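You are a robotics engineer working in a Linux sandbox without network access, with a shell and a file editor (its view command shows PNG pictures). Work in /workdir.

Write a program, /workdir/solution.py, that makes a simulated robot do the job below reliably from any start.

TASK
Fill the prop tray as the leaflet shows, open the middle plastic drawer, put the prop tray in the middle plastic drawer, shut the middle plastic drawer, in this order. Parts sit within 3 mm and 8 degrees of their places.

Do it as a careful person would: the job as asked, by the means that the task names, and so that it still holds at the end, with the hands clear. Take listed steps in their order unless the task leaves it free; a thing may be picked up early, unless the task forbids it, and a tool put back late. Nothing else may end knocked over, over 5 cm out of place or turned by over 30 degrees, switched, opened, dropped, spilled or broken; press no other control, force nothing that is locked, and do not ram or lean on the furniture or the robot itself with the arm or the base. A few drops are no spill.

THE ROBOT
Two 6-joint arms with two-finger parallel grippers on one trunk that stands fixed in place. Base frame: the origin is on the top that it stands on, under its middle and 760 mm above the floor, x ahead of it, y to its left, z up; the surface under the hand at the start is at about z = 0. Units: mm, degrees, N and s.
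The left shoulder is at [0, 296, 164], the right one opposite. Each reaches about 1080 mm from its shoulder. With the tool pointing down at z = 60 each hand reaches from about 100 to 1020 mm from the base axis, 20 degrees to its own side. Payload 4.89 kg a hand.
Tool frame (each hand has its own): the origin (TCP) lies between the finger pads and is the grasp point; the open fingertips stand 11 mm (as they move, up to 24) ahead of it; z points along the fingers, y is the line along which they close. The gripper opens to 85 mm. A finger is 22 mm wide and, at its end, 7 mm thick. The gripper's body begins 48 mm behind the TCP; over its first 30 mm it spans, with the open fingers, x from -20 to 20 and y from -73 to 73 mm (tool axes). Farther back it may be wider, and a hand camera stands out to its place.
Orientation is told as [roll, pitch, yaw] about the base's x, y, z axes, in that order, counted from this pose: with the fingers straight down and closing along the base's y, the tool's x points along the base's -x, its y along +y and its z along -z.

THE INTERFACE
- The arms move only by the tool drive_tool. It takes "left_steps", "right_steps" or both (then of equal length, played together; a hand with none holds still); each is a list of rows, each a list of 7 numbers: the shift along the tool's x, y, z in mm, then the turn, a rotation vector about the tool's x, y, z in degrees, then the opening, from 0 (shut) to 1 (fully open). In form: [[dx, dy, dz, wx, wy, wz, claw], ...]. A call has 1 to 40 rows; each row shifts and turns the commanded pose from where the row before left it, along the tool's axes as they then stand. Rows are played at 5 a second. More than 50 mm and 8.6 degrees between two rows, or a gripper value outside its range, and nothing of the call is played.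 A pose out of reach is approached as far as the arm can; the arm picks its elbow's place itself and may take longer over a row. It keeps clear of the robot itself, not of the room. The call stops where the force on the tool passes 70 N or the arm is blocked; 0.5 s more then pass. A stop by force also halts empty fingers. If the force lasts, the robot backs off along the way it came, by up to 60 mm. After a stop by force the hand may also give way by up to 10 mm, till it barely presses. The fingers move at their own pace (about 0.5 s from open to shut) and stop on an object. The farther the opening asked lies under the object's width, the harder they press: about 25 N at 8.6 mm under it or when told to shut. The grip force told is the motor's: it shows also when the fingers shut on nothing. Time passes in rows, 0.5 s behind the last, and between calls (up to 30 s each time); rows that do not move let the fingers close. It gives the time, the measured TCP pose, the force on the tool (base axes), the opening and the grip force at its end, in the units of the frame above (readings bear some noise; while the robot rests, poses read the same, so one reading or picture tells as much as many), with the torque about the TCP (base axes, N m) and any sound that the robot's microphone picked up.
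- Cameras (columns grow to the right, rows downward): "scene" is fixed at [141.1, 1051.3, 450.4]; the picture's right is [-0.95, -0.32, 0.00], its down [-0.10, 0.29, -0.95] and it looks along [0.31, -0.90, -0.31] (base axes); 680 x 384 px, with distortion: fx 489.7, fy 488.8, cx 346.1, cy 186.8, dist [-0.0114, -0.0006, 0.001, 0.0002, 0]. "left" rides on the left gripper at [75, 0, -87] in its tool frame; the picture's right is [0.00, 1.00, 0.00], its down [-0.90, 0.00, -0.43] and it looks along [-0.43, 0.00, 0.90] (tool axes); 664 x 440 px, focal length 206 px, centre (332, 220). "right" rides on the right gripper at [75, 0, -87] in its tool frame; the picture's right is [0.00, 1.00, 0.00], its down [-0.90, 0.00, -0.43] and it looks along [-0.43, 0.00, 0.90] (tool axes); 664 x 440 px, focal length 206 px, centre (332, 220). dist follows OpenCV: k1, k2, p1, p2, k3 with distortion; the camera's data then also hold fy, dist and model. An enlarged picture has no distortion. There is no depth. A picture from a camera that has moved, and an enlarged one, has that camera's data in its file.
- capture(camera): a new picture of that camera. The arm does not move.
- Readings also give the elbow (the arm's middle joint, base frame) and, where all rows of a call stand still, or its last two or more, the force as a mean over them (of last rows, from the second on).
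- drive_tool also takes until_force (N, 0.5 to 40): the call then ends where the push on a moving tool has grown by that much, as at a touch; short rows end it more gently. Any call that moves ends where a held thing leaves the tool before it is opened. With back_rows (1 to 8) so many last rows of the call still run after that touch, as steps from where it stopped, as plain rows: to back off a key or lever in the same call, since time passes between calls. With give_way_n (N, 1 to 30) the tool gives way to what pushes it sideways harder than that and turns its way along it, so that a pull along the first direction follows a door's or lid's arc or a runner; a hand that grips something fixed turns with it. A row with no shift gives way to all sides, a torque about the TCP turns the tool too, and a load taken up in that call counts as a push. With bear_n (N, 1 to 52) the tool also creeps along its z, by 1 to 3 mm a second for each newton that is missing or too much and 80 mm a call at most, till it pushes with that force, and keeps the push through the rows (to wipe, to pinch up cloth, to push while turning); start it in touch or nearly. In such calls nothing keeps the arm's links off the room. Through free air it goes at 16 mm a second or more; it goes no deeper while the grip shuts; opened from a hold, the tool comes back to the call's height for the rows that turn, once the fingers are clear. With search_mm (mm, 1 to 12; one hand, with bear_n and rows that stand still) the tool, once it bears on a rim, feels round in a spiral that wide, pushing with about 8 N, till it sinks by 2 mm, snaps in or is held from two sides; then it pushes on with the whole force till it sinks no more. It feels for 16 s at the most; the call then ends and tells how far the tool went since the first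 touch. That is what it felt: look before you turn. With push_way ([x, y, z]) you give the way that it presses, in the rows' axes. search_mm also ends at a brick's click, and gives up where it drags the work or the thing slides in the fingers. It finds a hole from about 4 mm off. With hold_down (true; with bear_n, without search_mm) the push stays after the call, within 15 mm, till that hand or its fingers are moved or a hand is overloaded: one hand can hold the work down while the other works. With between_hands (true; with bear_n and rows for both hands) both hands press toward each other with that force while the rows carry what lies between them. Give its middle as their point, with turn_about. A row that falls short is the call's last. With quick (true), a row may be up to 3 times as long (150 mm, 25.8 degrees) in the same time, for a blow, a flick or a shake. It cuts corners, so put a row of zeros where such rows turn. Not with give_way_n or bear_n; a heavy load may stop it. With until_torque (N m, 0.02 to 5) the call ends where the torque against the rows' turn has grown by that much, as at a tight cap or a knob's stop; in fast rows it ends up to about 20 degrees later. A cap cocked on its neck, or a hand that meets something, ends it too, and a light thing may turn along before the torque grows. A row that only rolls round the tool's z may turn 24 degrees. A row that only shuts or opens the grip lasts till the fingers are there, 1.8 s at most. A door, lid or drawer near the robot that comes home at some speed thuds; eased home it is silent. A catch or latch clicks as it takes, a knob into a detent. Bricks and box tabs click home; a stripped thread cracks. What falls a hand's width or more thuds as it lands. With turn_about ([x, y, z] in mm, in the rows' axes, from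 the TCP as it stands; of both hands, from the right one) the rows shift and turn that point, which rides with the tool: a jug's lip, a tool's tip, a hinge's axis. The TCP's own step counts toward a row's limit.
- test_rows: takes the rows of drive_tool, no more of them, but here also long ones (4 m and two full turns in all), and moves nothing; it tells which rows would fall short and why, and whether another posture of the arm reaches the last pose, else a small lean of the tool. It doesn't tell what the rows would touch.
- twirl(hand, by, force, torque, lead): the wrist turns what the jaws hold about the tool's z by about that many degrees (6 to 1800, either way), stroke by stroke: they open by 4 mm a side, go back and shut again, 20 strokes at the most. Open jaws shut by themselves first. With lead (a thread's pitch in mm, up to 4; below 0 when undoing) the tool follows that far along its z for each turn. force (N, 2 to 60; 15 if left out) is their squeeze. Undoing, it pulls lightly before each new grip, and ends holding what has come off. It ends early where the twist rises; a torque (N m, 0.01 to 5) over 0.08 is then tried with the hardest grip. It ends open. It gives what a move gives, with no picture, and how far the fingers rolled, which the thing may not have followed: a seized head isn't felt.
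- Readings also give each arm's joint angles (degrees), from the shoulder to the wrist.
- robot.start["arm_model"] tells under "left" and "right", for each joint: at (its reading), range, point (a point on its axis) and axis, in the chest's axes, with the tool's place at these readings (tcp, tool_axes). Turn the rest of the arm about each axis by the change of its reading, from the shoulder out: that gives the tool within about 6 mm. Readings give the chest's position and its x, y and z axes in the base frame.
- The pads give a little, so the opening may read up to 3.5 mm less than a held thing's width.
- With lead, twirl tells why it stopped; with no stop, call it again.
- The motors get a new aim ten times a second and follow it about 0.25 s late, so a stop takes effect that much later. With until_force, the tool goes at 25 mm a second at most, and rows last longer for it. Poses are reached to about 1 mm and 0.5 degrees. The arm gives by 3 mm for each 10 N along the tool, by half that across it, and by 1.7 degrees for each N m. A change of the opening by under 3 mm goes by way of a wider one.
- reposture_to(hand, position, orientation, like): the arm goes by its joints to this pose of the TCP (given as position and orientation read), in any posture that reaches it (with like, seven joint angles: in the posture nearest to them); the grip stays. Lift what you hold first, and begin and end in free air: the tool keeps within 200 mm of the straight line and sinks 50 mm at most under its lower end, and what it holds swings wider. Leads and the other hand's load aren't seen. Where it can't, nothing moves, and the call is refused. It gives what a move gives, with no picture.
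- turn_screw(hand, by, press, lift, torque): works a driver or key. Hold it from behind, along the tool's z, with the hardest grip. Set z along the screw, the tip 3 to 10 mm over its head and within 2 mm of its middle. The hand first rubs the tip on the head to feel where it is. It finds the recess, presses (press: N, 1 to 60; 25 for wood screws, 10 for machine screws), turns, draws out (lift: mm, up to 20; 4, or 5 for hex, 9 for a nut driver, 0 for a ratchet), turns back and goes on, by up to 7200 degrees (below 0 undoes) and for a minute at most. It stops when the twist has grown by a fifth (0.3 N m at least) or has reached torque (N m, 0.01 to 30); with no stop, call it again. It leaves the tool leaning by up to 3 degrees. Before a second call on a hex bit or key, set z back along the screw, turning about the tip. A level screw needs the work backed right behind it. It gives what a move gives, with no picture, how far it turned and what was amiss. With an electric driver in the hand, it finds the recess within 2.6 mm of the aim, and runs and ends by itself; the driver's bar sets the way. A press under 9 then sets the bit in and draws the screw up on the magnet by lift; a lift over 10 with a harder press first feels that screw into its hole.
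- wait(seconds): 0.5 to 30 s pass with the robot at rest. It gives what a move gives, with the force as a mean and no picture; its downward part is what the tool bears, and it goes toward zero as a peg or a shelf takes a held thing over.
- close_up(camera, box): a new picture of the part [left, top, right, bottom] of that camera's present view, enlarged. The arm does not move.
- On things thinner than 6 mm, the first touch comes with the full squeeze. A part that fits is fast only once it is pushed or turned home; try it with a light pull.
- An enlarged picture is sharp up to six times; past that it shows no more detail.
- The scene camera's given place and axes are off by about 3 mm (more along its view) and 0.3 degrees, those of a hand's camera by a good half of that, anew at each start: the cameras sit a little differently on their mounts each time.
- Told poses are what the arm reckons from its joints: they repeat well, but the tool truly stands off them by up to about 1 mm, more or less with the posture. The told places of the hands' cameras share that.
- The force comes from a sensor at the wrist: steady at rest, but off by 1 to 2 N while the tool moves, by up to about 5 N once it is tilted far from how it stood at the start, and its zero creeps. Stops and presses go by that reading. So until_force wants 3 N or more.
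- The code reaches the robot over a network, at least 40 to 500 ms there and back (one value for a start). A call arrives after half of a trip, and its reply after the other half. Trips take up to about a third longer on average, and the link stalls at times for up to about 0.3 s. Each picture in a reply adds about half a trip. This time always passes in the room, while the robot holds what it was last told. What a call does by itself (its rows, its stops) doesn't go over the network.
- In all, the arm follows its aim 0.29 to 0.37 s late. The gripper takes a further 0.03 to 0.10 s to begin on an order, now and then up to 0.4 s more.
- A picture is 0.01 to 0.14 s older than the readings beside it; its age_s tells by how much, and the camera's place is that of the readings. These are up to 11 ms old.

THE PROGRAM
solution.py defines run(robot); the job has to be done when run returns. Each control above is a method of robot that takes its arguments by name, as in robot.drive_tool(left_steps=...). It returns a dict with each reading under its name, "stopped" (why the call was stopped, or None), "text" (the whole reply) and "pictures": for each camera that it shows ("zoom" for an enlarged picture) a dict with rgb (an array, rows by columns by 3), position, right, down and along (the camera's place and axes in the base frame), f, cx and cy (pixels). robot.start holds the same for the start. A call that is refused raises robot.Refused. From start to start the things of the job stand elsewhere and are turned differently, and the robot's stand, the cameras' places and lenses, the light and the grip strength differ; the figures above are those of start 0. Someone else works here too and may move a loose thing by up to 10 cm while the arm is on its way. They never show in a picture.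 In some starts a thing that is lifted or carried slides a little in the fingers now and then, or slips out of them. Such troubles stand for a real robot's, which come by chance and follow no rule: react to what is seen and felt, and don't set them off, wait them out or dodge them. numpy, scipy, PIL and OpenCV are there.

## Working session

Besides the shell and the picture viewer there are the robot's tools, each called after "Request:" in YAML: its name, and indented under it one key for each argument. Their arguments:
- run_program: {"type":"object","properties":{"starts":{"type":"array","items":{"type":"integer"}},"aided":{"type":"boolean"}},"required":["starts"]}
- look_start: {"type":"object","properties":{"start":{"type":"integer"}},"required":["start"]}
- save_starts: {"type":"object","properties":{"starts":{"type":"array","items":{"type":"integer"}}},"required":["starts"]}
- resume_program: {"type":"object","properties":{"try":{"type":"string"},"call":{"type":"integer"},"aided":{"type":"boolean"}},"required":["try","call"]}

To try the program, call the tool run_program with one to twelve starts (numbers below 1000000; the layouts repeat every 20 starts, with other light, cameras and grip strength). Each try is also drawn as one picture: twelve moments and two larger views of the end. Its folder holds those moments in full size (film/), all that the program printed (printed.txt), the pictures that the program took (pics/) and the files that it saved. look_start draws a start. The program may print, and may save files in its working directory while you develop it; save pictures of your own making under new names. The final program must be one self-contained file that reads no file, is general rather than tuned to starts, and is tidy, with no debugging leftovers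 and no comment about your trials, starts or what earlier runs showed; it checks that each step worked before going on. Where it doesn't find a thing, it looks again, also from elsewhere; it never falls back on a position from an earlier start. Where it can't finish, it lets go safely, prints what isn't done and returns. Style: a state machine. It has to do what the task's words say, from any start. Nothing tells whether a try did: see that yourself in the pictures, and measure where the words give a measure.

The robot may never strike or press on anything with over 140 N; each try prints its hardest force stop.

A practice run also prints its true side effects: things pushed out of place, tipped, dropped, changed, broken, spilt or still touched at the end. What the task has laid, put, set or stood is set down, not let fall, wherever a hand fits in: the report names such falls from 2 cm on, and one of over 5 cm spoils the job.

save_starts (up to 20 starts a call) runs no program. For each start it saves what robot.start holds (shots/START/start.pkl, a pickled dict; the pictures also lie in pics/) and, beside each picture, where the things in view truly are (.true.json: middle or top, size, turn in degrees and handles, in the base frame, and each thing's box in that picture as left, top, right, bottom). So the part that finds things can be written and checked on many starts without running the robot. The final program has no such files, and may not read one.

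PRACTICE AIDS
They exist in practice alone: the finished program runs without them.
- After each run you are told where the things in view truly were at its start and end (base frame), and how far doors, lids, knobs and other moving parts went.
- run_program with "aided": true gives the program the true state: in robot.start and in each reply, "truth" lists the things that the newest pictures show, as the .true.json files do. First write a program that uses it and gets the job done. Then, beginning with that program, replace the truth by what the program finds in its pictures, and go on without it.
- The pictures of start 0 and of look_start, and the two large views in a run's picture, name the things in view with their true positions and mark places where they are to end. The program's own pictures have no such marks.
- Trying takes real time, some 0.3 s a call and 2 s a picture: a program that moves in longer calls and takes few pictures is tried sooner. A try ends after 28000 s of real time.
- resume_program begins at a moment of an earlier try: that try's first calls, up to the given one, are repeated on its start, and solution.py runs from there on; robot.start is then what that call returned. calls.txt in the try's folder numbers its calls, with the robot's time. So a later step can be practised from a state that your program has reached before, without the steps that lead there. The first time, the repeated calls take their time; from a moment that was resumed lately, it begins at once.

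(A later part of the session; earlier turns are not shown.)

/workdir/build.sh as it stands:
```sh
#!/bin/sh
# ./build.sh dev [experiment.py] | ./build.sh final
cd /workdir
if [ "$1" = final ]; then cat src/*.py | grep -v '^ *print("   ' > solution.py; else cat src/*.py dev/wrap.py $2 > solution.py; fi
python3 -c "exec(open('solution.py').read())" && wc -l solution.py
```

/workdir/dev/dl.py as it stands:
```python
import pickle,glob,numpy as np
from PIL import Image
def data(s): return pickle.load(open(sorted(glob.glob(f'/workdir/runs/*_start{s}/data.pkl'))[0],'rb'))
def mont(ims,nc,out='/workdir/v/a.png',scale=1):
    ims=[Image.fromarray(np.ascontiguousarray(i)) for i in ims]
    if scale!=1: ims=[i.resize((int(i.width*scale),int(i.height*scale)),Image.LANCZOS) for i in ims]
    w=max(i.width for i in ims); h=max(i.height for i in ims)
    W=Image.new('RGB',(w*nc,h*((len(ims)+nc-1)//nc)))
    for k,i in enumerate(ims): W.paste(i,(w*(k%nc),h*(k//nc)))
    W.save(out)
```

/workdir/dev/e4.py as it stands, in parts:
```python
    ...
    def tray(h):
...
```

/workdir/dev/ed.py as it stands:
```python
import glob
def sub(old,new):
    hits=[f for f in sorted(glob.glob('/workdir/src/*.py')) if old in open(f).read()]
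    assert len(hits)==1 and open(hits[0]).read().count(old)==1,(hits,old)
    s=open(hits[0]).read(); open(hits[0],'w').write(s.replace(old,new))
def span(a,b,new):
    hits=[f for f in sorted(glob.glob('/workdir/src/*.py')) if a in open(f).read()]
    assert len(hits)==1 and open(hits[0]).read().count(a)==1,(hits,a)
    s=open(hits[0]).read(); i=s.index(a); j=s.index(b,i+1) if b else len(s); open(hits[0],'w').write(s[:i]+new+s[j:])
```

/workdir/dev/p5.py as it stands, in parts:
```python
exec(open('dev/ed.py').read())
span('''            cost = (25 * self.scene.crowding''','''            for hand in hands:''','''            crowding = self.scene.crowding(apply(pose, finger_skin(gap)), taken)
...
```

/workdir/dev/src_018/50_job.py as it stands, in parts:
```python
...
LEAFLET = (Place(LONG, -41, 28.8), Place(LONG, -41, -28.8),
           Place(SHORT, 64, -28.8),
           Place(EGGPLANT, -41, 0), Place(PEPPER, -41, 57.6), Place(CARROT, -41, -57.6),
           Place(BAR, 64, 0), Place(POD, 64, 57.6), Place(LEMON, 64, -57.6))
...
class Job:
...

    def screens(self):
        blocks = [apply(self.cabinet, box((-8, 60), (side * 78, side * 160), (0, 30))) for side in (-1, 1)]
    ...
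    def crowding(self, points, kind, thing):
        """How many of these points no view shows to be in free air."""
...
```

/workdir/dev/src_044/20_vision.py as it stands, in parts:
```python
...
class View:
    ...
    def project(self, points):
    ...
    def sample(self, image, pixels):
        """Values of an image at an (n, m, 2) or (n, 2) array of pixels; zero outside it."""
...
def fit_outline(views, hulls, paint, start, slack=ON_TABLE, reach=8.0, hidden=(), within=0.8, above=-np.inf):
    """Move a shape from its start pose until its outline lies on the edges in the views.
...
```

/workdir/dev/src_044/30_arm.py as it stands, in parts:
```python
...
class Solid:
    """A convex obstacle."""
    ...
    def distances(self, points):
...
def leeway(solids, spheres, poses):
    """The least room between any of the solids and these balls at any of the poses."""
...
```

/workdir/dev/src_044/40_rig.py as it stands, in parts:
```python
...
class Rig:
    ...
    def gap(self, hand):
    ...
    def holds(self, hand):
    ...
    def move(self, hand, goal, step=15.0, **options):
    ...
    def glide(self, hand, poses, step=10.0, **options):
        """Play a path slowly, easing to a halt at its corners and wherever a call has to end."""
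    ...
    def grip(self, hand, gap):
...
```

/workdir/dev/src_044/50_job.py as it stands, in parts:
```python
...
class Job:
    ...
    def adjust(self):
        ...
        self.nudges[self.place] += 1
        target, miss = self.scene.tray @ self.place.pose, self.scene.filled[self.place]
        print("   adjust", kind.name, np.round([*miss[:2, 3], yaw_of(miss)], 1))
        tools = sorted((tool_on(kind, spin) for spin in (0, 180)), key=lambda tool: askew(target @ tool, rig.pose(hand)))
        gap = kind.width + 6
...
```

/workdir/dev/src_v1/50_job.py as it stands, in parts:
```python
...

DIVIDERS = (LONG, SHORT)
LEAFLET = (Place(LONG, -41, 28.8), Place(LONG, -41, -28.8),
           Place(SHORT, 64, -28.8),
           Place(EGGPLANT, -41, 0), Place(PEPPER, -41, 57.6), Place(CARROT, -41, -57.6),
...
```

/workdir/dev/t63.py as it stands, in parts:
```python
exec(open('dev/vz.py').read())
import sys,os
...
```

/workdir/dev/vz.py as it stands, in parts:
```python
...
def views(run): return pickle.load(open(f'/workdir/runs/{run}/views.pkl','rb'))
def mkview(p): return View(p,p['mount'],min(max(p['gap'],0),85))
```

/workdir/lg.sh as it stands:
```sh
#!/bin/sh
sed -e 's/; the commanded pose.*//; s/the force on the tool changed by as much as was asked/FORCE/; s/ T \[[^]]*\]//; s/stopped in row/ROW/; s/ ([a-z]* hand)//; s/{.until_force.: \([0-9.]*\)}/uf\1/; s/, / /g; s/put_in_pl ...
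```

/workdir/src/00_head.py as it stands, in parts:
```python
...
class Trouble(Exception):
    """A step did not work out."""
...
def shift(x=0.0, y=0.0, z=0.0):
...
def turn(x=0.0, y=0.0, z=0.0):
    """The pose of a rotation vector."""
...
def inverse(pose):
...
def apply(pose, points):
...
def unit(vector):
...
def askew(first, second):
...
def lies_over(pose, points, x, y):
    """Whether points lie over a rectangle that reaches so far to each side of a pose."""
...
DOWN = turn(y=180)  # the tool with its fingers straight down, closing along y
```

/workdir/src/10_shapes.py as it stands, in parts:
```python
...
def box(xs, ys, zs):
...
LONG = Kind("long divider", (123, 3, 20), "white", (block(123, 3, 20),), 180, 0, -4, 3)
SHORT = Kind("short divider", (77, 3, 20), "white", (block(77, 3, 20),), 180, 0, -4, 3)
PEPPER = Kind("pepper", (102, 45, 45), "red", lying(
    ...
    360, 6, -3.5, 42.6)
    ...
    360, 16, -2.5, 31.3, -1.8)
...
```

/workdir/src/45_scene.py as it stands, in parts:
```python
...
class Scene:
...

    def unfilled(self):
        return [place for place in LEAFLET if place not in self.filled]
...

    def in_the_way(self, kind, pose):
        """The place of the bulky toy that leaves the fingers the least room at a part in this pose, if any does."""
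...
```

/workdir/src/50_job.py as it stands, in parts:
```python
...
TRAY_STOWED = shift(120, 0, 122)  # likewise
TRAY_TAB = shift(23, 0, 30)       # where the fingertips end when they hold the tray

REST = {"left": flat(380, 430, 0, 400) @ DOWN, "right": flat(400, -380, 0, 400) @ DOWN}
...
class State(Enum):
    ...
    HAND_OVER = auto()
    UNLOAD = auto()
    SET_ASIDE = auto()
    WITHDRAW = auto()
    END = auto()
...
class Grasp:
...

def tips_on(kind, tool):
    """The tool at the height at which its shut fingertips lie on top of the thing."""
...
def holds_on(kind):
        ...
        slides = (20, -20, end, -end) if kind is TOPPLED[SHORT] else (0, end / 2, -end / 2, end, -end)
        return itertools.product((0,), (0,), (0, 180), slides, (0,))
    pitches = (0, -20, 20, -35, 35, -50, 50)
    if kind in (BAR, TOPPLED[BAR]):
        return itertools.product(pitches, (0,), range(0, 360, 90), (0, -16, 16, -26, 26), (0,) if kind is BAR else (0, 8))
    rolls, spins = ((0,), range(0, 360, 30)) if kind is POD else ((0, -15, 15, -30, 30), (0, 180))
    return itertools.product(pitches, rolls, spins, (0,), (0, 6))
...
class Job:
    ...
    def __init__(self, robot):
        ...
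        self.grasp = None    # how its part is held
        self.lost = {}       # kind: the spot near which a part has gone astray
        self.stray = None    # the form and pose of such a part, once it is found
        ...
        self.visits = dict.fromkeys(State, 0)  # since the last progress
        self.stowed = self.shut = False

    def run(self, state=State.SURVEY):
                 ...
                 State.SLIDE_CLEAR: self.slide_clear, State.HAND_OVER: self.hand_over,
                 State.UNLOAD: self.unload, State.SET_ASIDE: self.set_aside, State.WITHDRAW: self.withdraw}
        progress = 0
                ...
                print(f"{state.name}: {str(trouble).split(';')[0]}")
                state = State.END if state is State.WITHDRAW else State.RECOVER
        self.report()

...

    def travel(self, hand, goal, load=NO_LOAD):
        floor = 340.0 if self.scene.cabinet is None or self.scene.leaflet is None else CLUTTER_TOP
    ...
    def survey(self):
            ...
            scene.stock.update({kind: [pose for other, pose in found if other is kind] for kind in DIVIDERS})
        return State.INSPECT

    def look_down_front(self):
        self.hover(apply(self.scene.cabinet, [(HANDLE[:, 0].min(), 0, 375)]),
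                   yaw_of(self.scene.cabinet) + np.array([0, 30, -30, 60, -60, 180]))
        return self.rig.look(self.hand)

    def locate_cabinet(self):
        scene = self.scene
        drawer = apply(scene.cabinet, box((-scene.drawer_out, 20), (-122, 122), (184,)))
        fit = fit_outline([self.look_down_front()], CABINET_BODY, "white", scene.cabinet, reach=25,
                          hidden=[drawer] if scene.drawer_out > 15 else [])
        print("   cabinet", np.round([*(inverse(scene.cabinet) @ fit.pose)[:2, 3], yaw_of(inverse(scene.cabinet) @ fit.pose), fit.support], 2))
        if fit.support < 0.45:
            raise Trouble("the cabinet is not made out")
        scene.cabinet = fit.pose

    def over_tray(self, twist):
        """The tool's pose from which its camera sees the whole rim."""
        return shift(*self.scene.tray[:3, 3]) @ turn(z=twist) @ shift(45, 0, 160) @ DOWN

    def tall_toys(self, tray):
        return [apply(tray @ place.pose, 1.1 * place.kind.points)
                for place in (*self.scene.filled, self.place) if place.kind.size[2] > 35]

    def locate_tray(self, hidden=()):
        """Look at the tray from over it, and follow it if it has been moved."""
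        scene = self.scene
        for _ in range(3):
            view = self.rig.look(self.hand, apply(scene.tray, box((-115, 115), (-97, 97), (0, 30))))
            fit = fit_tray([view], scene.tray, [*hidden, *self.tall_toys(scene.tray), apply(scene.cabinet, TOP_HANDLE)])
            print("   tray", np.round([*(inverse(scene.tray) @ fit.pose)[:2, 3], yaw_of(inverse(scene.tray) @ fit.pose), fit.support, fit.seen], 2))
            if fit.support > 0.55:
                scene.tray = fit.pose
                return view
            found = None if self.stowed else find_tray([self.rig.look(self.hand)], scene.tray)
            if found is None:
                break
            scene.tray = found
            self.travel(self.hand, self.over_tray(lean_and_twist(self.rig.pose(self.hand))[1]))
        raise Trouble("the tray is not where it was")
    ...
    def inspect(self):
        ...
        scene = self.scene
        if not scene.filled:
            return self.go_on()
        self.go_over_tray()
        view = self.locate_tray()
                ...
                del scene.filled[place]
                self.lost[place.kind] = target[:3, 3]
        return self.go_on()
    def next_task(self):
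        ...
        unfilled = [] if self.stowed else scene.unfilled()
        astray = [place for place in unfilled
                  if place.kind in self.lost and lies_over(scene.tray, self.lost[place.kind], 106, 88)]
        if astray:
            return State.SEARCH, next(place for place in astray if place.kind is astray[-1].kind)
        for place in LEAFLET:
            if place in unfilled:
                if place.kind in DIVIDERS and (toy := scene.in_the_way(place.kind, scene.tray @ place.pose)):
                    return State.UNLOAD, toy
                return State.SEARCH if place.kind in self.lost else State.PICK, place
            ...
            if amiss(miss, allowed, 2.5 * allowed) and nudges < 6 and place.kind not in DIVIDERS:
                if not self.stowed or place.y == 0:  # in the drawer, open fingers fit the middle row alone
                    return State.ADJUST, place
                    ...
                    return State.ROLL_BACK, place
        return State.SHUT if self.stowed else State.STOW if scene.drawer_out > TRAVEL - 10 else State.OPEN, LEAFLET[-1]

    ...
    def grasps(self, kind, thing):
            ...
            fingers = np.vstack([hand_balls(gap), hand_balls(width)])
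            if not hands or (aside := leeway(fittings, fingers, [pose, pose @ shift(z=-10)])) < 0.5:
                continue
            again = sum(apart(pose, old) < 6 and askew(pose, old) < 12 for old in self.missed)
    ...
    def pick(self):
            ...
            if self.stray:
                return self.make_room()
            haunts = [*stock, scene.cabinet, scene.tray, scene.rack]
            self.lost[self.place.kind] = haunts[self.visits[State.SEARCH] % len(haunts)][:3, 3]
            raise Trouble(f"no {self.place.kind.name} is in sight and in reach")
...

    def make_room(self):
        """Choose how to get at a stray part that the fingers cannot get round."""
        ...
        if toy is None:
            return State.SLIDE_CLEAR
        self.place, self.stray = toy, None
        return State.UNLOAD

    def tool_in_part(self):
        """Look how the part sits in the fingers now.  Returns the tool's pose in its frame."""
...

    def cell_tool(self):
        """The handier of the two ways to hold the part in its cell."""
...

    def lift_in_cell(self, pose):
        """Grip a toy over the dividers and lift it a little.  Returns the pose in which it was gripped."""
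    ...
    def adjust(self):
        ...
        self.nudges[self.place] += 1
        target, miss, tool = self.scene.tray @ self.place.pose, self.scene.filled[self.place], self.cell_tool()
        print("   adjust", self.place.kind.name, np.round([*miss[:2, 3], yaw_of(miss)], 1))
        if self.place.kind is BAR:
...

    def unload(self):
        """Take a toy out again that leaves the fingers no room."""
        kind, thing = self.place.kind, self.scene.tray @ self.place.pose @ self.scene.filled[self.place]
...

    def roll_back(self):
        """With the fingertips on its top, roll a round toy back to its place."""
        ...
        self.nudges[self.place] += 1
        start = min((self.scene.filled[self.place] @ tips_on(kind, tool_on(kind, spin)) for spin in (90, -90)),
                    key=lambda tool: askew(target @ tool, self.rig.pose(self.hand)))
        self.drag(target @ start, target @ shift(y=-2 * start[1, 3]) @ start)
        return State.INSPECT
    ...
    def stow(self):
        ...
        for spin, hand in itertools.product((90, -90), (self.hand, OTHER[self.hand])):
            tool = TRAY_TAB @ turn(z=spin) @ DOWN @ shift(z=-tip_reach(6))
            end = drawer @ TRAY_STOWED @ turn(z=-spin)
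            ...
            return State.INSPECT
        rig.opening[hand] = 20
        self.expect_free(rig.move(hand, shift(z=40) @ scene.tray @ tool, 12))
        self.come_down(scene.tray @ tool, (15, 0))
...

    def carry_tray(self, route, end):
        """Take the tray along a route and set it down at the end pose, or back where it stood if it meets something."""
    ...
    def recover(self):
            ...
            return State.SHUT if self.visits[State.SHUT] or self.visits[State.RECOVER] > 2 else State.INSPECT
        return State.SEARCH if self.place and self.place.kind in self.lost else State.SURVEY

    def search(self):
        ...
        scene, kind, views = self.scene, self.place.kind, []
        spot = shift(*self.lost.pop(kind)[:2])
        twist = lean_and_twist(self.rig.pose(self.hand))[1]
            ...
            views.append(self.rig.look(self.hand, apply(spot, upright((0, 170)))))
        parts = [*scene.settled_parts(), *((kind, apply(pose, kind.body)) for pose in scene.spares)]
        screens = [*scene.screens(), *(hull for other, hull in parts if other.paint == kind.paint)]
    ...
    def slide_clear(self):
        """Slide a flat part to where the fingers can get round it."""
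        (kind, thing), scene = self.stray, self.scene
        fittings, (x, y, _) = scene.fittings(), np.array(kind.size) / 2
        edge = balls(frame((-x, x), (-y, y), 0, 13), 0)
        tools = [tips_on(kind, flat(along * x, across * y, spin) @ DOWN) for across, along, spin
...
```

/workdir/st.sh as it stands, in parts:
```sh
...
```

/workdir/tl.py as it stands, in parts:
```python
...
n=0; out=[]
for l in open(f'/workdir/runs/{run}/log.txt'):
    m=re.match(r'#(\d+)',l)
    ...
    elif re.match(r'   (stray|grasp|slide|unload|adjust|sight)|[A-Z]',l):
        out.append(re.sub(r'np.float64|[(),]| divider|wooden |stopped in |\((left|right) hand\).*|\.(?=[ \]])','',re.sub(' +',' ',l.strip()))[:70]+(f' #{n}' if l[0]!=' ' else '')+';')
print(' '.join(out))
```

```bash
cd /workdir && sed -i 's/self\.lost\[self\.place\.kind\]/self.lost[self.place]/g; s/self\.lost\[place\.kind\]/self.lost[place]/g; s/ place\.kind in self\.lost/ place in self.lost/g' src/50_job.py && cat > dev/p6.py <<'EOF'
exec(open('dev/ed.py').read())
sub("# kind: the spot near which a part has gone astray","# place: the spot near which its part was last seen or felt")
sub("self.lost.pop(kind)","self.lost.pop(self.place)")
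span('''        astray = [place for place in unfilled''','''        for place in LEAFLET:
            if place in unfilled''','''        for place in reversed(unfilled):
            if place in self.lost and lies_over(scene.tray, self.lost[place], 106, 88):
                return State.SEARCH, place
''')
sub('''                if place.kind in DIVIDERS and (toy := scene.in_the_way(place.kind, scene.tray @ place.pose)):
''','''                if place.kind in DIVIDERS and (toy := scene.in_the_way(place.kind, scene.tray @ place.pose, BULKY)):
''')
span('''    def in_the_way(self''','''    def screens(self''','''    def in_the_way(self, kind, pose, kinds):
        """The place of a part of these kinds that leaves the fingers no room at a part in this pose, or None."""
        middle = apply(pose, box(np.linspace(-0.3, 0.3, 5) * kind.size[0], (0,), (0,)))
        room = {place: Solid(place.kind.body, self.tray @ place.pose).distances(middle).min()
                for place in self.filled if place.kind in kinds}
        return min((place for place in room if room[place] < 10 + kind.width + 15 * (1 + (kinds is DIVIDERS))),
                   key=room.get, default=None)

''')
sub('''if room[place] < 10 + kind.width + 15 * (1 + (kinds is DIVIDERS))),
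                   key=room.get, default=None)''','''if room[place] < 25 + kind.width), key=room.get, default=None)''')
sub('''DIVIDERS = (LONG, SHORT)
''','''DIVIDERS = (LONG, SHORT)
BULKY = (PEPPER, CARROT, POD, LEMON)  # they stand high enough out of their cells to be taken out again
''')
sub('''        if not scene.filled:
            return self.go_on()
''','''        if not scene.filled and not self.lost:
            return self.go_on()
''')
sub('''        return State.SEARCH if self.place and self.place.kind in self.lost else State.SURVEY
''','''        seen, self.tray_seen = self.tray_seen, False
        return State.INSPECT if seen and self.place in self.lost else State.SURVEY
''')
sub('''        seen, self.tray_seen = self.tray_seen, False
        return State.INSPECT if seen and self.place in self.lost else State.SURVEY
''','''        return State.INSPECT if self.lost and self.failed not in (State.SURVEY, State.INSPECT) else State.SURVEY
''')
sub('''                state = State.END if state is State.WITHDRAW else State.RECOVER
''','''                self.failed, state = state, State.END if state is State.WITHDRAW else State.RECOVER
''')
sub('''        self.stowed = self.shut = False
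''','''        self.failed = None                     # the state that has failed last
        self.stowed = self.shut = False
''')
sub('''                return self.make_room()
''','''                return State.SLIDE_CLEAR
''')
span('''    def make_room(self):''','''    def tool_in_part''','')
sub('''        (kind, thing), scene = self.stray, self.scene
        fittings,''','''        (kind, thing), scene = self.stray, self.scene
        self.lost[self.place], self.stray = thing[:3, 3], None
        fittings,''')
sub('''                    return State.SEARCH
        raise Trouble(f"the {kind.name} cannot be got at")
''','''                    return State.INSPECT
        return self.make_room(kind, thing)

    def make_room(self, kind, thing):
        """Choose what has to give way to a part that can neither be gripped nor slid."""
        scene = self.scene
        if lies_over(scene.tray, thing[:3, 3], 106, 88):
            place = scene.in_the_way(kind, thing, BULKY) or scene.in_the_way(kind, thing, DIVIDERS)
            if place is not None:
                self.place = place.kind in DIVIDERS and scene.in_the_way(place.kind, scene.tray @ place.pose, BULKY) or place
                return State.UNLOAD
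        elif lies_over(scene.tray, thing[:3, 3], 135, 117):
            return State.MOVE_TRAY
        raise Trouble(f"the {kind.name} cannot be got at")

    def unload(self):
        """Take a part out of the tray again that leaves the fingers no room."""
        kind, thing = self.place.kind, self.scene.tray @ self.place.pose @ self.scene.filled[self.place]
        print("   unload", kind.name)
        if kind in DIVIDERS:
            del self.scene.filled[self.place]
            self.stray = kind, thing
            return State.PICK
        pose = self.lift_in_cell(thing @ self.handier(thing, tool_on(kind, 0)))
        del self.scene.filled[self.place]
        self.grasp = Grasp(self.hand, kind, thing, inverse(thing) @ pose, kind.width, kind.width + 6)
        self.rig.grip(self.hand, 0)
        self.expect_free(self.rig.move(self.hand, backed_off(pose, 110), 8))
        self.expect_held()
        return State.SET_ASIDE

    def move_tray(self):
        """Slide the tray a little way off a part that is wedged against it."""
        rig, scene = self.rig, self.scene
        way = shift(*30 * unit(scene.tray[:2, 3] - self.lost[self.place][:2]))
        if scene.crowding(apply(way @ scene.tray, frame((-106, 106), (-88, 88), 5, 20)), *TRAY_BODY) > 2:
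            raise Trouble("the tray has no room to give way")
        self.grip_tray(self.handier(scene.tray, tool_on_tab(90)))
        rig.glide(self.hand, [way @ rig.aim[self.hand]], 3, until_force=8)
        self.let_go(12)
        return State.INSPECT
''')
sub("5, 20)), *TRAY_BODY) > 2","5, 20)), apply(scene.tray, TAB_BODY)) > 2")
span('''    def unload(self):
        """Take a toy''','''    def roll_back''','')
span('''    def cell_tool(self):''','''    def lift_in_cell''','')
sub('''    def travel(self, hand''','''    def handier(self, thing, tool):
        """Of a tool's pose on a thing and its half turn, the one that the hand at work takes more easily."""
        above, now = shift(z=62) @ thing, self.rig.pose(self.hand)
        return min((tool, tool @ turn(z=180)),
                   key=lambda tool: (not self.can_bring(self.hand, above @ tool, 40), askew(above @ tool, now)))

    def travel(self, hand''')
sub('''        target, miss, tool = self.scene.tray @ self.place.pose, self.scene.filled[self.place], self.cell_tool()
''','''        target, miss = self.scene.tray @ self.place.pose, self.scene.filled[self.place]
        tool = self.handier(target, tool_on(self.place.kind, 0))
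''')
span('''        start = min((self.scene.filled[self.place] @ tips_on''','''        self.drag(target @ start''','''        start = self.handier(target, self.scene.filled[self.place] @ tips_on(kind, tool_on(kind, 90)))
''')
sub('''TRAY_TAB = shift(23, 0, 30)       # where the fingertips end when they hold the tray
''','')
sub('''def tips_on(kind''','''def tool_on_tab(spin):
    """A tool's pose in the frame of the tray that it holds."""
    return shift(23, 0, 30) @ turn(z=spin) @ DOWN @ shift(z=-tip_reach(6))


def tips_on(kind''')
sub("tool = TRAY_TAB @ turn(z=spin) @ DOWN @ shift(z=-tip_reach(6))","tool = tool_on_tab(spin)")
span('''        rig.opening[hand] = 20
''','''    def carry_tray''','''        self.grip_tray(tool)
        self.carry_tray([shift(z=20) @ rig.aim[hand], *route], end)
        return State.INSPECT

    def grip_tray(self, tool):
        rig, hand, pose = self.rig, self.hand, self.scene.tray @ tool
        rig.opening[hand] = 20
        self.expect_free(rig.move(hand, shift(z=40) @ pose, 12))
        self.come_down(pose, (15, 0))
        rig.grip(hand, 0)
        if not 3 < rig.gap(hand) < 10:
            raise Trouble("the fingers did not close on the tray's tab")

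''')
sub('''        self.grip_tray(self.handier(scene.tray, tool_on_tab(90)))
''','''        tool = self.handier(scene.tray, tool_on_tab(90))
        self.bring(self.hand, shift(z=62) @ scene.tray @ tool)
        self.grip_tray(tool)
''')
span('''                if not self.stowed or place.y == 0:''','''        return State.SHUT if self.stowed else''','''                in_reach = not self.stowed or place.y == 0  # in the drawer, open fingers fit the middle row alone
                if place.kind in (EGGPLANT, CARROT, LEMON) and abs(miss[1, 3]) > (7 if in_reach else 1.5):
                    return State.ROLL_BACK, place
                if in_reach:
                    return State.ADJUST, place
''')
sub("return itertools.product((0,), (0,), (0, 180), slides, (0,))","return itertools.product((0,), (0,), (0, 180), slides, (0, 7.5) if kind in DIVIDERS else (0,))")
sub('''        return itertools.product(pitches, (0,), range(0, 360, 90), (0, -16, 16, -26, 26), (0,) if kind is BAR else (0, 8))
''','''        holds = itertools.product(pitches, (0,), range(0, 360, 90), (0, -16, 16, -26, 26), (0,) if kind is BAR else (0, 8))
        return (hold for hold in holds if hold[2] % 180 == 0 or hold[3] == 0)
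''')
sub('''            if not hands or (aside := leeway(fittings, fingers, [pose, pose @ shift(z=-10)])) < 0.5:
''','''            if not hands or (aside := leeway(fittings, fingers, [pose, pose @ shift(z=-10)])) < 1.5:
''')
sub('''        parts = [*scene.settled_parts(),''','''        rack = fit_outline(views, RACK_BODY, "wood", scene.rack, reach=12)
        print("   rack", np.round([*(rack.pose - scene.rack)[:2, 3], rack.support, rack.seen], 2))
        if rack.support > 0.5 and rack.seen > 0.3:
            scene.move_rack(rack.pose)
        parts = [*scene.settled_parts(),''')
sub('''    def unfilled(self):''','''    def move_rack(self, pose):
        for kind in DIVIDERS:
            self.stock[kind] = [pose @ inverse(self.rack) @ divider for divider in self.stock.get(kind, [])]
        self.rack = pose

    def unfilled(self):''')
EOF
python3 dev/p6.py; grep -n "self.lost" src/50_job.py | cut -c1-150; ./build.sh dev dev/e20.py
```

```text
128:        self.lost = {}       # place: the spot near which its part was last seen or felt
362:        if not scene.filled and not self.lost:
379:                self.lost[place] = target[:3, 3]
387:            if place in self.lost and lies_over(scene.tray, self.lost[place], 106, 88):
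393:                return State.SEARCH if place in self.lost else State.PICK, place
492:            self.lost[self.place] = haunts[self.visits[State.SEARCH] % len(haunts)][:3, 3]
504:        self.lost[self.place], self.stray = grasp.thing[:3, 3], None
523:        del self.lost[self.place]
609:                self.lost[self.place] = target[:3, 3]
783:            self.lost[self.place], self.grasp = rig.pose(hand)[:3, 3], None
791:        return State.INSPECT if self.lost and self.failed not in (State.SURVEY, State.INSPECT) else State.SURVEY
796:        spot = shift(*self.lost.pop(self.place)[:2])
830:        self.lost[self.place] = thing[:3, 3]
857:        self.lost[self.place] = (thing + rig.pose(hand) - pose)[:3, 3]
866:        self.lost[self.place], self.stray = thing[:3, 3], None
920:        way = shift(*30 * unit(scene.tray[:2, 3] - self.lost[self.place][:2]))
975:                                      [*self.lost.values(), *(pose[:3, 3] for pose in self.missed)])
991:                self.lost[self.place] = spot
2124 solution.py
```

```bash
cd /workdir && cat > dev/p7.py <<'EOF'
exec(open('dev/ed.py').read())
sub("    UNLOAD = auto()\n","    UNLOAD = auto()\n    MOVE_TRAY = auto()\n")
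sub('''State.UNLOAD: self.unload, State.SET_ASIDE: self.set_aside, State.WITHDRAW: self.withdraw}''','''State.UNLOAD: self.unload, State.MOVE_TRAY: self.move_tray, State.SET_ASIDE: self.set_aside,
                 State.WITHDRAW: self.withdraw}''')
sub("def in_the_way(self, kind, pose, kinds):","def in_the_way(self, kind, pose, kinds=BULKY, reach=25.0):")
sub("if room[place] < 25 + kind.width)","if room[place] < reach + kind.width / 2)")
sub("scene.in_the_way(place.kind, scene.tray @ place.pose, BULKY)):","scene.in_the_way(place.kind, scene.tray @ place.pose)):")
span('''            place = scene.in_the_way(kind, thing, BULKY) or''','''        elif lies_over(scene.tray, thing''','''            place = scene.in_the_way(kind, thing) or scene.in_the_way(kind, thing, DIVIDERS, 45)
            if place is not None:
                toy = scene.in_the_way(place.kind, scene.tray @ place.pose) if place.kind in DIVIDERS else None
                self.place = toy or place
                return State.UNLOAD
''')
EOF
python3 dev/p7.py; ./build.sh dev dev/e20.py
```

```text
2127 solution.py
```

Request:
run_program:
  starts: [69,71,75,76,77]
  aided: true

```text
start 69: the program ran to its end; ended at 798 s after 385 calls; force stops 0; side effects: none; picture: runs/047_start69/film.png
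truly, at the start (base frame, mm): prop tray middle [288.0, -20.0, 28.0], turned -20.0 degrees; long divider middle [460.0, 32.0, 22.0], turned -92.0 degrees; long divider middle [505.0, 31.0, 22.0], turned -92.0 degrees; short divider middle [550.0, 30.0, 22.0], turned -92.0 degrees; toy carrot middle [368.0, -301.0, 20.0], turned -104.0 degrees; toy eggplant middle [256.0, -417.0, 16.0], turned -71.0 degrees; toy pepper middle [539.0, -465.0, 22.0], turned 90.0 degrees; toy lemon middle [405.0, -497.0, 25.0], turned -129.0 degrees; flat wooden bar middle [628.0, -182.0, 8.0], turned 42.0 degrees; coffee pod middle [678.0, -267.0, 22.0], turned 176.0 degrees; toy carrot middle [525.0, 209.0, 20.0], turned 15.0 degrees; toy eggplant middle [268.0, 212.0, 16.0], turned 86.0 degrees; toy lemon middle [488.0, 342.0, 25.0], turned -142.0 degrees; coffee pod middle [352.0, 146.0, 22.0], turned -105.0 degrees; middle plastic drawer middle [803.0, -537.0, 136.0], slid to 0.0 (shut 0.0, open 210.0); middle plastic drawer inside top [772.0, -501.0, 122.0], turned -139.0 degrees
truly, at the end (base frame, mm): prop tray middle [282.0, -20.0, 28.0], turned -20.0 degrees; long divider middle [234.0, -33.0, 14.0], turned 161.0 degrees; long divider middle [253.0, 21.0, 14.0], turned -19.0 degrees; short divider middle [333.0, -68.0, 14.0], turned -19.0 degrees; toy carrot middle [368.0, -301.0, 20.0], turned -104.0 degrees; toy eggplant middle [256.0, -417.0, 16.0], turned -71.0 degrees; toy pepper middle [263.0, 48.0, 26.0], turned -20.0 degrees; toy lemon middle [405.0, -497.0, 25.0], turned -129.0 degrees; flat wooden bar middle [342.0, -42.0, 12.0], turned -20.0 degrees; coffee pod middle [678.0, -267.0, 22.0], turned 176.0 degrees; toy carrot middle [223.0, -61.0, 24.0],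 turned -20.0 degrees; toy eggplant middle [244.0, -6.0, 20.0], turned -19.0 degrees; toy lemon middle [488.0, 342.0, 25.0], turned -142.0 degrees; coffee pod middle [352.0, 146.0, 22.0], turned -105.0 degrees; middle plastic drawer middle [803.0, -537.0, 136.0], slid to 0.0 (shut 0.0, open 210.0); middle plastic drawer inside top [772.0, -501.0, 122.0], turned -139.0 degrees
truly, parts that move: middle plastic drawer slides from 0 (shut) to 210 (open) mm: 0 at the start, 0 to 0 on the way, 0 at the end
PLACE: TEST DROP long divider at row 5 of 12
PICK: the fingers did not close on the long divider
PLACE: TEST DROP short divider at row 11 of 17
PICK: the short divider is not where it was
PICK: the fingers did not close on the short divider
HAND_OVER: stopped in row 4 (left hand): the held thing left the tool
PLACE: TEST DROP wooden bar at row 12 of 18
filled 7

start 71: the program ran to its end; ended at 845 s after 420 calls; force stops 0; side effects: screwdriver small was pushed out of place; picture: runs/047_start71/film.png
truly, at the start (base frame, mm): prop tray middle [279.0, -20.0, 28.0], turned -92.0 degrees; long divider middle [478.0, 64.0, 22.0], turned -96.0 degrees; long divider middle [523.0, 60.0, 22.0], turned -96.0 degrees; short divider middle [568.0, 55.0, 22.0], turned -96.0 degrees; toy carrot middle [253.0, -210.0, 20.0], turned -7.0 degrees; toy eggplant middle [246.0, -356.0, 16.0], turned 76.0 degrees; toy pepper middle [601.0, -340.0, 22.0], turned -109.0 degrees; toy lemon middle [335.0, -408.0, 25.0], turned 142.0 degrees; flat wooden bar middle [691.0, -332.0, 8.0], turned 40.0 degrees; coffee pod middle [528.0, -510.0, 22.0], turned -25.0 degrees; toy carrot middle [457.0, 193.0, 20.0], turned 168.0 degrees; toy eggplant middle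 [310.0, 168.0, 16.0], turned 111.0 degrees; toy lemon middle [471.0, 347.0, 25.0], turned -174.0 degrees; coffee pod middle [248.0, 280.0, 22.0], turned 103.0 degrees; middle plastic drawer middle [787.0, -511.0, 136.0], slid to 0.0 (shut 0.0, open 210.0); middle plastic drawer inside top [762.0, -471.0, 122.0], turned -148.0 degrees
truly, at the end (base frame, mm): prop tray middle [267.0, -20.0, 28.0], turned -93.0 degrees; long divider middle [240.0, 22.0, 14.0], turned -93.0 degrees; long divider middle [297.0, 19.0, 14.0], turned -92.0 degrees; short divider middle [236.0, -82.0, 14.0], turned 87.0 degrees; toy carrot middle [210.0, 23.0, 24.0], turned -93.0 degrees; toy eggplant middle [246.0, -356.0, 16.0], turned 76.0 degrees; toy pepper middle [325.0, 18.0, 26.0], turned -93.0 degrees; toy lemon middle [335.0, -408.0, 25.0], turned 142.0 degrees; flat wooden bar middle [263.0, -84.0, 12.0], turned 88.0 degrees; coffee pod middle [528.0, -510.0, 22.0], turned -25.0 degrees; toy carrot middle [457.0, 193.0, 20.0], turned 168.0 degrees; toy eggplant middle [268.0, 20.0, 20.0], turned -92.0 degrees; toy lemon middle [471.0, 347.0, 25.0], turned -174.0 degrees; coffee pod middle [248.0, 280.0, 22.0], turned 103.0 degrees; middle plastic drawer middle [787.0, -511.0, 136.0], slid to 0.0 (shut 0.0, open 210.0); marker cap middle [453.0, -313.0, 10.0], turned -124.0 degrees
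truly, parts that move: middle plastic drawer slides from 0 (shut) to 210 (open) mm: 0 at the start, 0 to 0 on the way, 0 at the end
PLACE: TEST DROP long divider at row 6 of 10
PLACE: TEST DROP short divider at row 9 of 12
PLACE: stopped in row 9 (right hand): the held thing left the tool
PLACE: TEST DROP wooden bar at row 9 of 16
filled 7

start 75: the program ran to its end; ended at 660 s after 318 calls; force stops 0; side effects: marker red was pushed out of place; picture: runs/047_start75/film.png
truly, at the start (base frame, mm): prop tray middle [290.0, 10.0, 28.0], turned -90.0 degrees; long divider middle [417.0, 61.0, 22.0], turned -89.0 degrees; long divider middle [462.0, 62.0, 22.0], turned -89.0 degrees; short divider middle [507.0, 62.0, 22.0], turned -89.0 degrees; toy carrot middle [322.0, -243.0, 20.0], turned 65.0 degrees; toy eggplant middle [213.0, -154.0, 16.0], turned 157.0 degrees; toy pepper middle [440.0, -419.0, 22.0], turned 160.0 degrees; toy lemon middle [315.0, -402.0, 25.0], turned 54.0 degrees; flat wooden bar middle [556.0, -168.0, 8.0], turned 164.0 degrees; coffee pod middle [198.0, -329.0, 22.0], turned -122.0 degrees; toy carrot middle [407.0, 268.0, 20.0], turned 176.0 degrees; toy eggplant middle [239.0, 177.0, 16.0], turned -132.0 degrees; toy lemon middle [282.0, 315.0, 25.0], turned -87.0 degrees; coffee pod middle [372.0, 471.0, 22.0], turned 112.0 degrees; middle plastic drawer middle [756.0, -485.0, 136.0], slid to 0.0 (shut 0.0, open 210.0); middle plastic drawer inside top [726.0, -448.0, 122.0], turned -141.0 degrees
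truly, at the end (base frame, mm): prop tray middle [294.0, 9.0, 28.0], turned -91.0 degrees; long divider middle [266.0, 51.0, 14.0], turned -91.0 degrees; long divider middle [323.0, 50.0, 14.0], turned -90.0 degrees; short divider middle [265.0, -55.0, 14.0], turned 89.0 degrees; toy carrot middle [322.0, -243.0, 20.0], turned 65.0 degrees; toy eggplant middle [213.0, -154.0, 16.0], turned 157.0 degrees; toy pepper middle [353.0, 50.0, 26.0], turned -90.0 degrees; toy lemon middle [315.0, -402.0, 25.0], turned 54.0 degrees; flat wooden bar middle [293.0, -55.0, 12.0], turned 90.0 degrees; coffee pod middle [198.0, -329.0, 22.0], turned -122.0 degrees; toy carrot middle [238.0, 51.0, 24.0], turned -90.0 degrees; toy eggplant middle [295.0, 50.0, 20.0], turned -90.0 degrees; toy lemon middle [282.0, 315.0, 25.0], turned -87.0 degrees; coffee pod middle [372.0, 471.0, 22.0], turned 112.0 degrees; middle plastic drawer middle [756.0, -485.0, 136.0], slid to 0.0 (shut 0.0, open 210.0); middle plastic drawer inside top [726.0, -448.0, 122.0], turned -141.0 degrees
truly, parts that move: middle plastic drawer slides from 0 (shut) to 210 (open) mm: 0 at the start, 0 to 0 on the way, 0 at the end
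PLACE: TEST DROP long divider at row 4 of 8
PLACE: TEST DROP short divider at row 5 of 9
PLACE: TEST DROP wooden bar at row 6 of 13
filled 7

start 76: the program ran to its end; ended at 511 s after 264 calls; force stops 0; side effects: none; picture: runs/047_start76/film.png
truly, at the start (base frame, mm): prop tray middle [273.0, 33.0, 28.0], turned 112.0 degrees; long divider middle [464.0, 71.0, 22.0], turned -86.0 degrees; long divider middle [509.0, 74.0, 22.0], turned -86.0 degrees; short divider middle [553.0, 77.0, 22.0], turned -86.0 degrees; toy carrot middle [265.0, -420.0, 20.0], turned -137.0 degrees; toy eggplant middle [287.0, -186.0, 16.0], turned 161.0 degrees; toy pepper middle [586.0, -343.0, 22.0], turned -88.0 degrees; toy lemon middle [399.0, -412.0, 25.0], turned 51.0 degrees; flat wooden bar middle [369.0, -309.0, 8.0], turned -3.0 degrees; coffee pod middle [506.0, -486.0, 22.0], turned -95.0 degrees; toy carrot middle [296.0, 332.0, 20.0], turned -31.0 degrees; toy eggplant middle [512.0, 222.0, 16.0], turned -176.0 degrees; toy lemon middle [454.0, 319.0, 25.0], turned 70.0 degrees; coffee pod middle [514.0, 443.0, 22.0], turned -161.0 degrees; middle plastic drawer middle [778.0, -523.0, 136.0], slid to 0.0 (shut 0.0, open 210.0); middle plastic drawer inside top [753.0, -482.0, 122.0], turned -149.0 degrees
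truly, at the end (base frame, mm): prop tray middle [276.0, 34.0, 28.0], turned 110.0 degrees; long divider middle [317.0, 5.0, 14.0], turned -70.0 degrees; long divider middle [264.0, -15.0, 14.0], turned -70.0 degrees; short divider middle [280.0, 104.0, 14.0], turned -69.0 degrees; toy carrot middle [265.0, -420.0, 20.0], turned -137.0 degrees; toy eggplant middle [289.0, -5.0, 20.0], turned 109.0 degrees; toy pepper middle [236.0, -23.0, 26.0], turned 111.0 degrees; toy lemon middle [399.0, -412.0, 25.0], turned 51.0 degrees; flat wooden bar middle [255.0, 95.0, 12.0], turned -70.0 degrees; coffee pod middle [506.0, -486.0, 22.0], turned -95.0 degrees; toy carrot middle [344.0, 16.0, 24.0], turned 110.0 degrees; toy eggplant middle [512.0, 222.0, 16.0], turned -176.0 degrees; toy lemon middle [454.0, 319.0, 25.0], turned 70.0 degrees; coffee pod middle [514.0, 443.0, 22.0], turned -161.0 degrees; middle plastic drawer middle [778.0, -523.0, 136.0], slid to 0.0 (shut 0.0, open 210.0); middle plastic drawer inside top [753.0, -482.0, 122.0], turned -149.0 degrees
truly, parts that move: middle plastic drawer slides from 0 (shut) to 210 (open) mm: 0 at the start, 0 to 0 on the way, 0 at the end
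PLACE: TEST DROP long divider at row 7 of 10
PLACE: TEST DROP short divider at row 5 of 12
PLACE: TEST DROP wooden bar at row 7 of 13
filled 7

start 77: the program ran to its end; ended at 714 s after 356 calls; force stops 0; side effects: none; picture: runs/047_start77/film.png
truly, at the start (base frame, mm): prop tray middle [289.0, -6.0, 28.0], turned -89.0 degrees; long divider middle [456.0, 67.0, 22.0], turned -94.0 degrees; long divider middle [501.0, 64.0, 22.0], turned -94.0 degrees; short divider middle [546.0, 61.0, 22.0], turned -94.0 degrees; toy carrot middle [449.0, -479.0, 20.0], turned -148.0 degrees; toy eggplant middle [350.0, -237.0, 16.0], turned -10.0 degrees; toy pepper middle [618.0, -384.0, 22.0], turned -102.0 degrees; toy lemon middle [268.0, -470.0, 25.0], turned 69.0 degrees; flat wooden bar middle [666.0, -233.0, 8.0], turned 29.0 degrees; coffee pod middle [489.0, -50.0, 22.0], turned -86.0 degrees; toy carrot middle [305.0, 205.0, 20.0], turned -168.0 degrees; toy eggplant middle [473.0, 297.0, 16.0], turned 37.0 degrees; toy lemon middle [344.0, 436.0, 25.0], turned 165.0 degrees; coffee pod middle [329.0, 344.0, 22.0], turned 102.0 degrees; middle plastic drawer middle [802.0, -501.0, 136.0], slid to 0.0 (shut 0.0, open 210.0); middle plastic drawer inside top [765.0, -471.0, 122.0], turned -130.0 degrees
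truly, at the end (base frame, mm): prop tray middle [291.0, -6.0, 28.0], turned -89.0 degrees; long divider middle [262.0, 35.0, 14.0], turned -89.0 degrees; long divider middle [319.0, 35.0, 14.0], turned -89.0 degrees; short divider middle [264.0, -70.0, 14.0], turned -89.0 degrees; toy carrot middle [449.0, -479.0, 20.0], turned -148.0 degrees; toy eggplant middle [350.0, -237.0, 16.0], turned -10.0 degrees; toy pepper middle [349.0, 36.0, 26.0], turned -89.0 degrees; toy lemon middle [268.0, -470.0, 25.0], turned 69.0 degrees; flat wooden bar middle [293.0, -69.0, 12.0], turned 92.0 degrees; coffee pod middle [489.0, -50.0, 22.0], turned -86.0 degrees; toy carrot middle [235.0, 34.0, 24.0], turned -89.0 degrees; toy eggplant middle [291.0, 36.0, 20.0], turned -89.0 degrees; toy lemon middle [344.0, 436.0, 25.0], turned 165.0 degrees; coffee pod middle [329.0, 344.0, 22.0], turned 102.0 degrees; middle plastic drawer middle [802.0, -501.0, 136.0], slid to 0.0 (shut 0.0, open 210.0); middle plastic drawer inside top [765.0, -471.0, 122.0], turned -130.0 degrees
truly, parts that move: middle plastic drawer slides from 0 (shut) to 210 (open) mm: 0 at the start, 0 to 0 on the way, 0 at the end; top plastic drawer slides from 0 (shut) to 210 (open) mm: 0 at the start, 0 to 0 on the way, 0 at the end
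PLACE: TEST DROP long divider at row 3 of 9
PLACE: stopped in row 5 (left hand): the force on the tool changed by as much as was asked
PLACE: TEST DROP short divider at row 9 of 11
PLACE: TEST DROP wooden bar at row 10 of 16
PLACE: stopped in row 9 (right hand): the held thing left the tool
filled 7
```

```bash
cd /workdir; for s in 69 71 75 77; do ./st.sh 047_start$s | sed -E 's/PICK;//g; s/PLACE;INSPECT;//g; s/RECOVER;INSPECT;SEARCH;/R/g; s/ grasp (eggplant|pepper|carrot)[^;]*;//g; s/ (left|right)//g; s/PLACE;PLACE: TEST DROP [a-z ]*at row [0-9]* of [0-9]*/DROP/g; s/\] \[[^]]*\]/]/g; s/ADJUST; adjust[^;]*;INSPECT;//g; s/wooden //g' | cut -c1-1900; echo; done
```

```text
SURVEY;INSPECT; grasp long 8 True 23 [505 27 22.];DROP;R stray [0.99 3 422.7 41.9 8.3]; grasp long 131 False 40 [423 42 8.];PICK: the fingers did not close on the long;R stray [1.05 3 425.6 43.9 1.5];SLIDE_CLEAR; slide 5 155 [0 0.];INSPECT;SEARCH; stray [1.05 3 421.5 46.3 1.5]; grasp long 166 False 26 [421 46 2.];HAND_OVER;SET_ASIDE; grasp long 12 True 23 [655 15 10.];PLACE; depth -0.0 0;INSPECT; grasp long 4 True 23 [466 34 22.];PLACE; depth 0.3 0;INSPECT; grasp short 7 True 23 [555 32 22.];DROP;R stray [0.89 3 415.4 -3.8 20.5]; grasp short 125 False 40 [415 -4 21.];PICK: the short is not where it was;R stray [1.04 3 502.6 18.7 13.5]; grasp short 133 False 40 [503 19 14.];PICK: the fingers did not close on the short;R stray [1.04 3 500.5 21.7 13.5]; grasp short 133 False 40 [501 22 14.];HAND_OVER;HAND_OVER: ROW 4: the held thing the tool;R stray [1.06 3 470.2 -79.2 1.5]; grasp short 128 False 40 [470 -79 2.];HAND_OVER;SET_ASIDE; grasp short 11 True 23 [640 -15 10.];PLACE; depth 0.21 0;INSPECT; grasp bar 15 True 52 [ 627 -182 8.];DROP;R stray [1.01 15 403.5 -59.8 7.5]; grasp bar 101 False 82 [403 -60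 8.];SET_ASIDE; grasp bar 7 True 52 [ 310 -195 8.];WITHDRAW;

SURVEY;INSPECT; grasp long 9 True 23 [523 60 22.];DROP;R stray [0.84 20 362.3 28.8 22.8]; grasp long 40 True 23 [362 29 23.];PLACE; depth -0.74 0;INSPECT; grasp long 8 True 23 [481 66 22.];PLACE; depth -0.2 0;INSPECT; grasp short 11 True 23 [571 57 22.];DROP;R stray [1.05 3 326.6 32.2 5.5];SLIDE_CLEAR;UNLOAD; unload long; grasp long 1 True 23 [309 19 14.];SET_ASIDE;INSPECT;SEARCH; stray [1.05 3 325.5 30.6 5.5]; grasp short 121 False 40 [326 31 6.];HAND_OVER;SET_ASIDE;INSPECT;SEARCH; stray [1.06 20 400.7 -210.5 10.0]; grasp long 12 True 23 [ 401 -210 10.];PLACE; depth 0.1 0;INSPECT;SEARCH; stray [1.06 20 550.3 -134.9 10.0]; grasp short 12 True 23 [ 550 -135 10.];PLACE;PLACE: ROW 9: the held thing the tool;R stray [0.97 20 256.8 50.0 21.2]; grasp short 162 False 9 [257 50 21.];SET_ASIDE; grasp short 13 True 23 [355 255 10.];PLACE; depth 0.11 0;INSPECT;SET_ASIDE; grasp bar 145 False 82 [ 691 -333 8.];SET_ASIDE; grasp bar 16 True 52 [ 655 -225 8.];DROP;RECOVER;INSPECT;SEARCH; stray [1.0 15 486.1 -105.4 7.5]; grasp bar 2 True 52 [ 486 -105 8.];WITHDRAW;

SURVEY;INSPECT; grasp long 7 True 23 [463 57 22.];DROP;R stray [1.0 20 365.8 58.0 23.0]; grasp long 42 True 23 [366 58 23.];PLACE; depth 0.17 0;INSPECT; grasp long 6 True 23 [418 61 22.];PLACE; depth -0.2 0;INSPECT; grasp short 9 True 23 [508 62 22.];DROP;R stray [1.04 3 334.6 67.3 5.5];SLIDE_CLEAR;UNLOAD; unload long; grasp long 3 True 23 [320 49 14.];SET_ASIDE;INSPECT;SEARCH; stray [1.04 3 334.5 66.1 5.5]; grasp short 123 False 40 [335 66 6.];HAND_OVER;SET_ASIDE;INSPECT;SEARCH; stray [1.06 20 610.4 46.6 10.0]; grasp long 9 True 23 [610 47 10.];PLACE; depth -0.4 0;INSPECT;SEARCH; stray [1.06 20 357.0 180.3 10.0]; grasp short 5 True 23 [357 180 10.];PLACE; depth -0.4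 0;INSPECT; grasp bar 12 True 52 [ 557 -169 8.];DROP;R stray [0.96 15 450.7 -49.6 7.5]; grasp bar 3 True 52 [451 -50 8.];WITHDRAW;

SURVEY;INSPECT; grasp long 9 True 23 [503 68 22.];DROP;R stray [1.06 3 422.9 67.7 1.5];SLIDE_CLEAR; slide 20 147 [0 0.];INSPECT;SEARCH; stray [1.06 3 407.6 77.8 1.5]; grasp long 120 False 26 [408 78 2.];HAND_OVER;SET_ASIDE; grasp long 12 True 23 [655 30 10.];PLACE; depth -0.2 0;INSPECT; grasp long 3 True 23 [460 68 22.];PLACE;PLACE: ROW 5: FORCE;RECOVER;SET_ASIDE; grasp long 13 True 23 [ 580 -150 10.];PLACE; depth -0.1 0;INSPECT; grasp short 10 True 23 [550 61 22.];DROP;R stray [1.05 20 301.7 42.9 14.0];SLIDE_CLEAR; slide 5 120 [0 0.];INSPECT;SEARCH; stray [1.06 20 301.3 46.1 14.0]; grasp short 76 True 9 [301 46 14.];PLACE; depth -0.1 0;INSPECT;SET_ASIDE; grasp bar 8 True 52 [ 667 -233 8.];DROP;R stray [1.03 15 412.6 -65.9 7.5]; grasp bar 101 False 82 [413 -66 8.];SET_ASIDE; grasp bar 5 True 52 [ 565 -135 8.];PLACE;PLACE: ROW 9: the held thing the tool;R stray [1.05 15 291.1 -70.7 11.5];ADJUST;INSPECT;WITHDRAW;
```

```bash
cd /workdir && cat > dev/t64.py <<'EOF'
exec(open('dev/vz.py').read())
import sys,re
from PIL import Image
rows=[]
G=mesh(np.arange(330,730,1.6),np.arange(-300,100,1.6))
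for run in sys.argv[1:]:
    n=0
    for l in open(f'runs/{run}/log.txt'):
        m=re.match(r'#(\d+)',l)
        if m: n=int(m[1])
        if 'TEST DROP wooden' in l: d=n
    V=views(run); ok=[]
    for k in sorted(V):
        v=mkview(V[k]); px=v.project(G)
        if v.sample(v.open,px)[50:170,60:170].mean()>.75: ok.append((k,v,px))
    pick=[ok[2]]+[o for o in ok if o[0]<d][-2:]+[o for o in ok if o[0]>d][:2]
    t=[]
    for k,v,px in pick:
        im=np.ascontiguousarray((v.sample(v.rgb,px)*255).astype(np.uint8)[::-1,::-1]); cv2.putText(im,f'{k} (drop {d})',(3,14),0,.45,(255,255,255),1); t.append(im)
    rows.append(np.hstack(t))
Image.fromarray(np.vstack(rows)).save('v/a.png')
EOF
python3 dev/t64.py 047_start71 047_start75
```

```text
Traceback (most recent call last):
  File "/workdir/dev/t64.py", line 21, in <module>
    Image.fromarray(np.vstack(rows)).save('v/a.png')
                    ~~~~~~~~~^^^^^^
ValueError: all the input array dimensions except for the concatenation axis must match exactly, but along dimension 1, the array at index 0 has size 1250 and the array at index 1 has size 750
```

View /workdir/v/a.png

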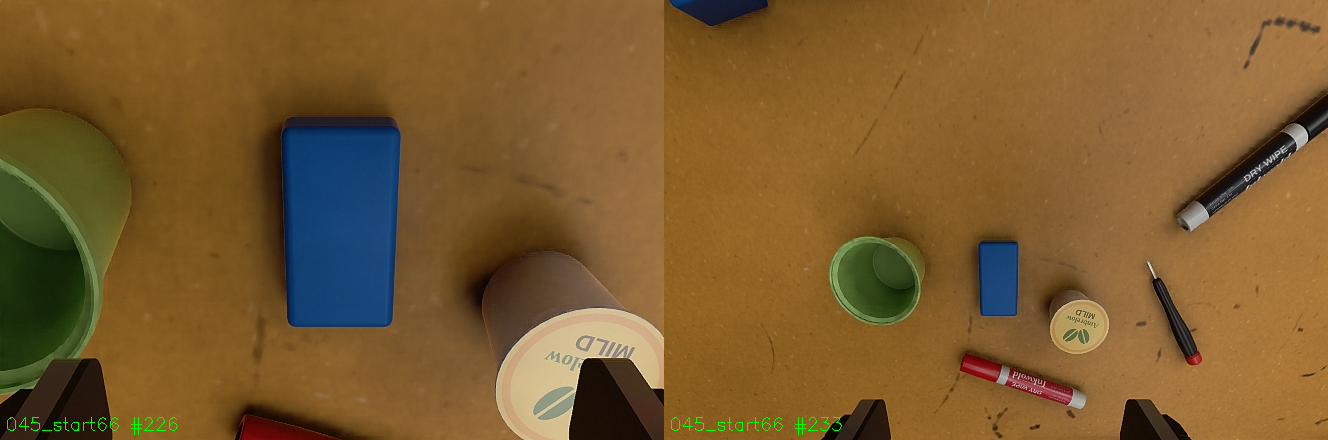

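```bash
cd /workdir && sed -i 's/mean()>.75/mean()>.4/; s/rows.append(np.hstack(t))/rows.append(np.hstack((t+[t[0]*0]*5)[:5]))/' dev/t64.py && python3 dev/t64.py 047_start71 047_start75
```

```text
(no output)
```

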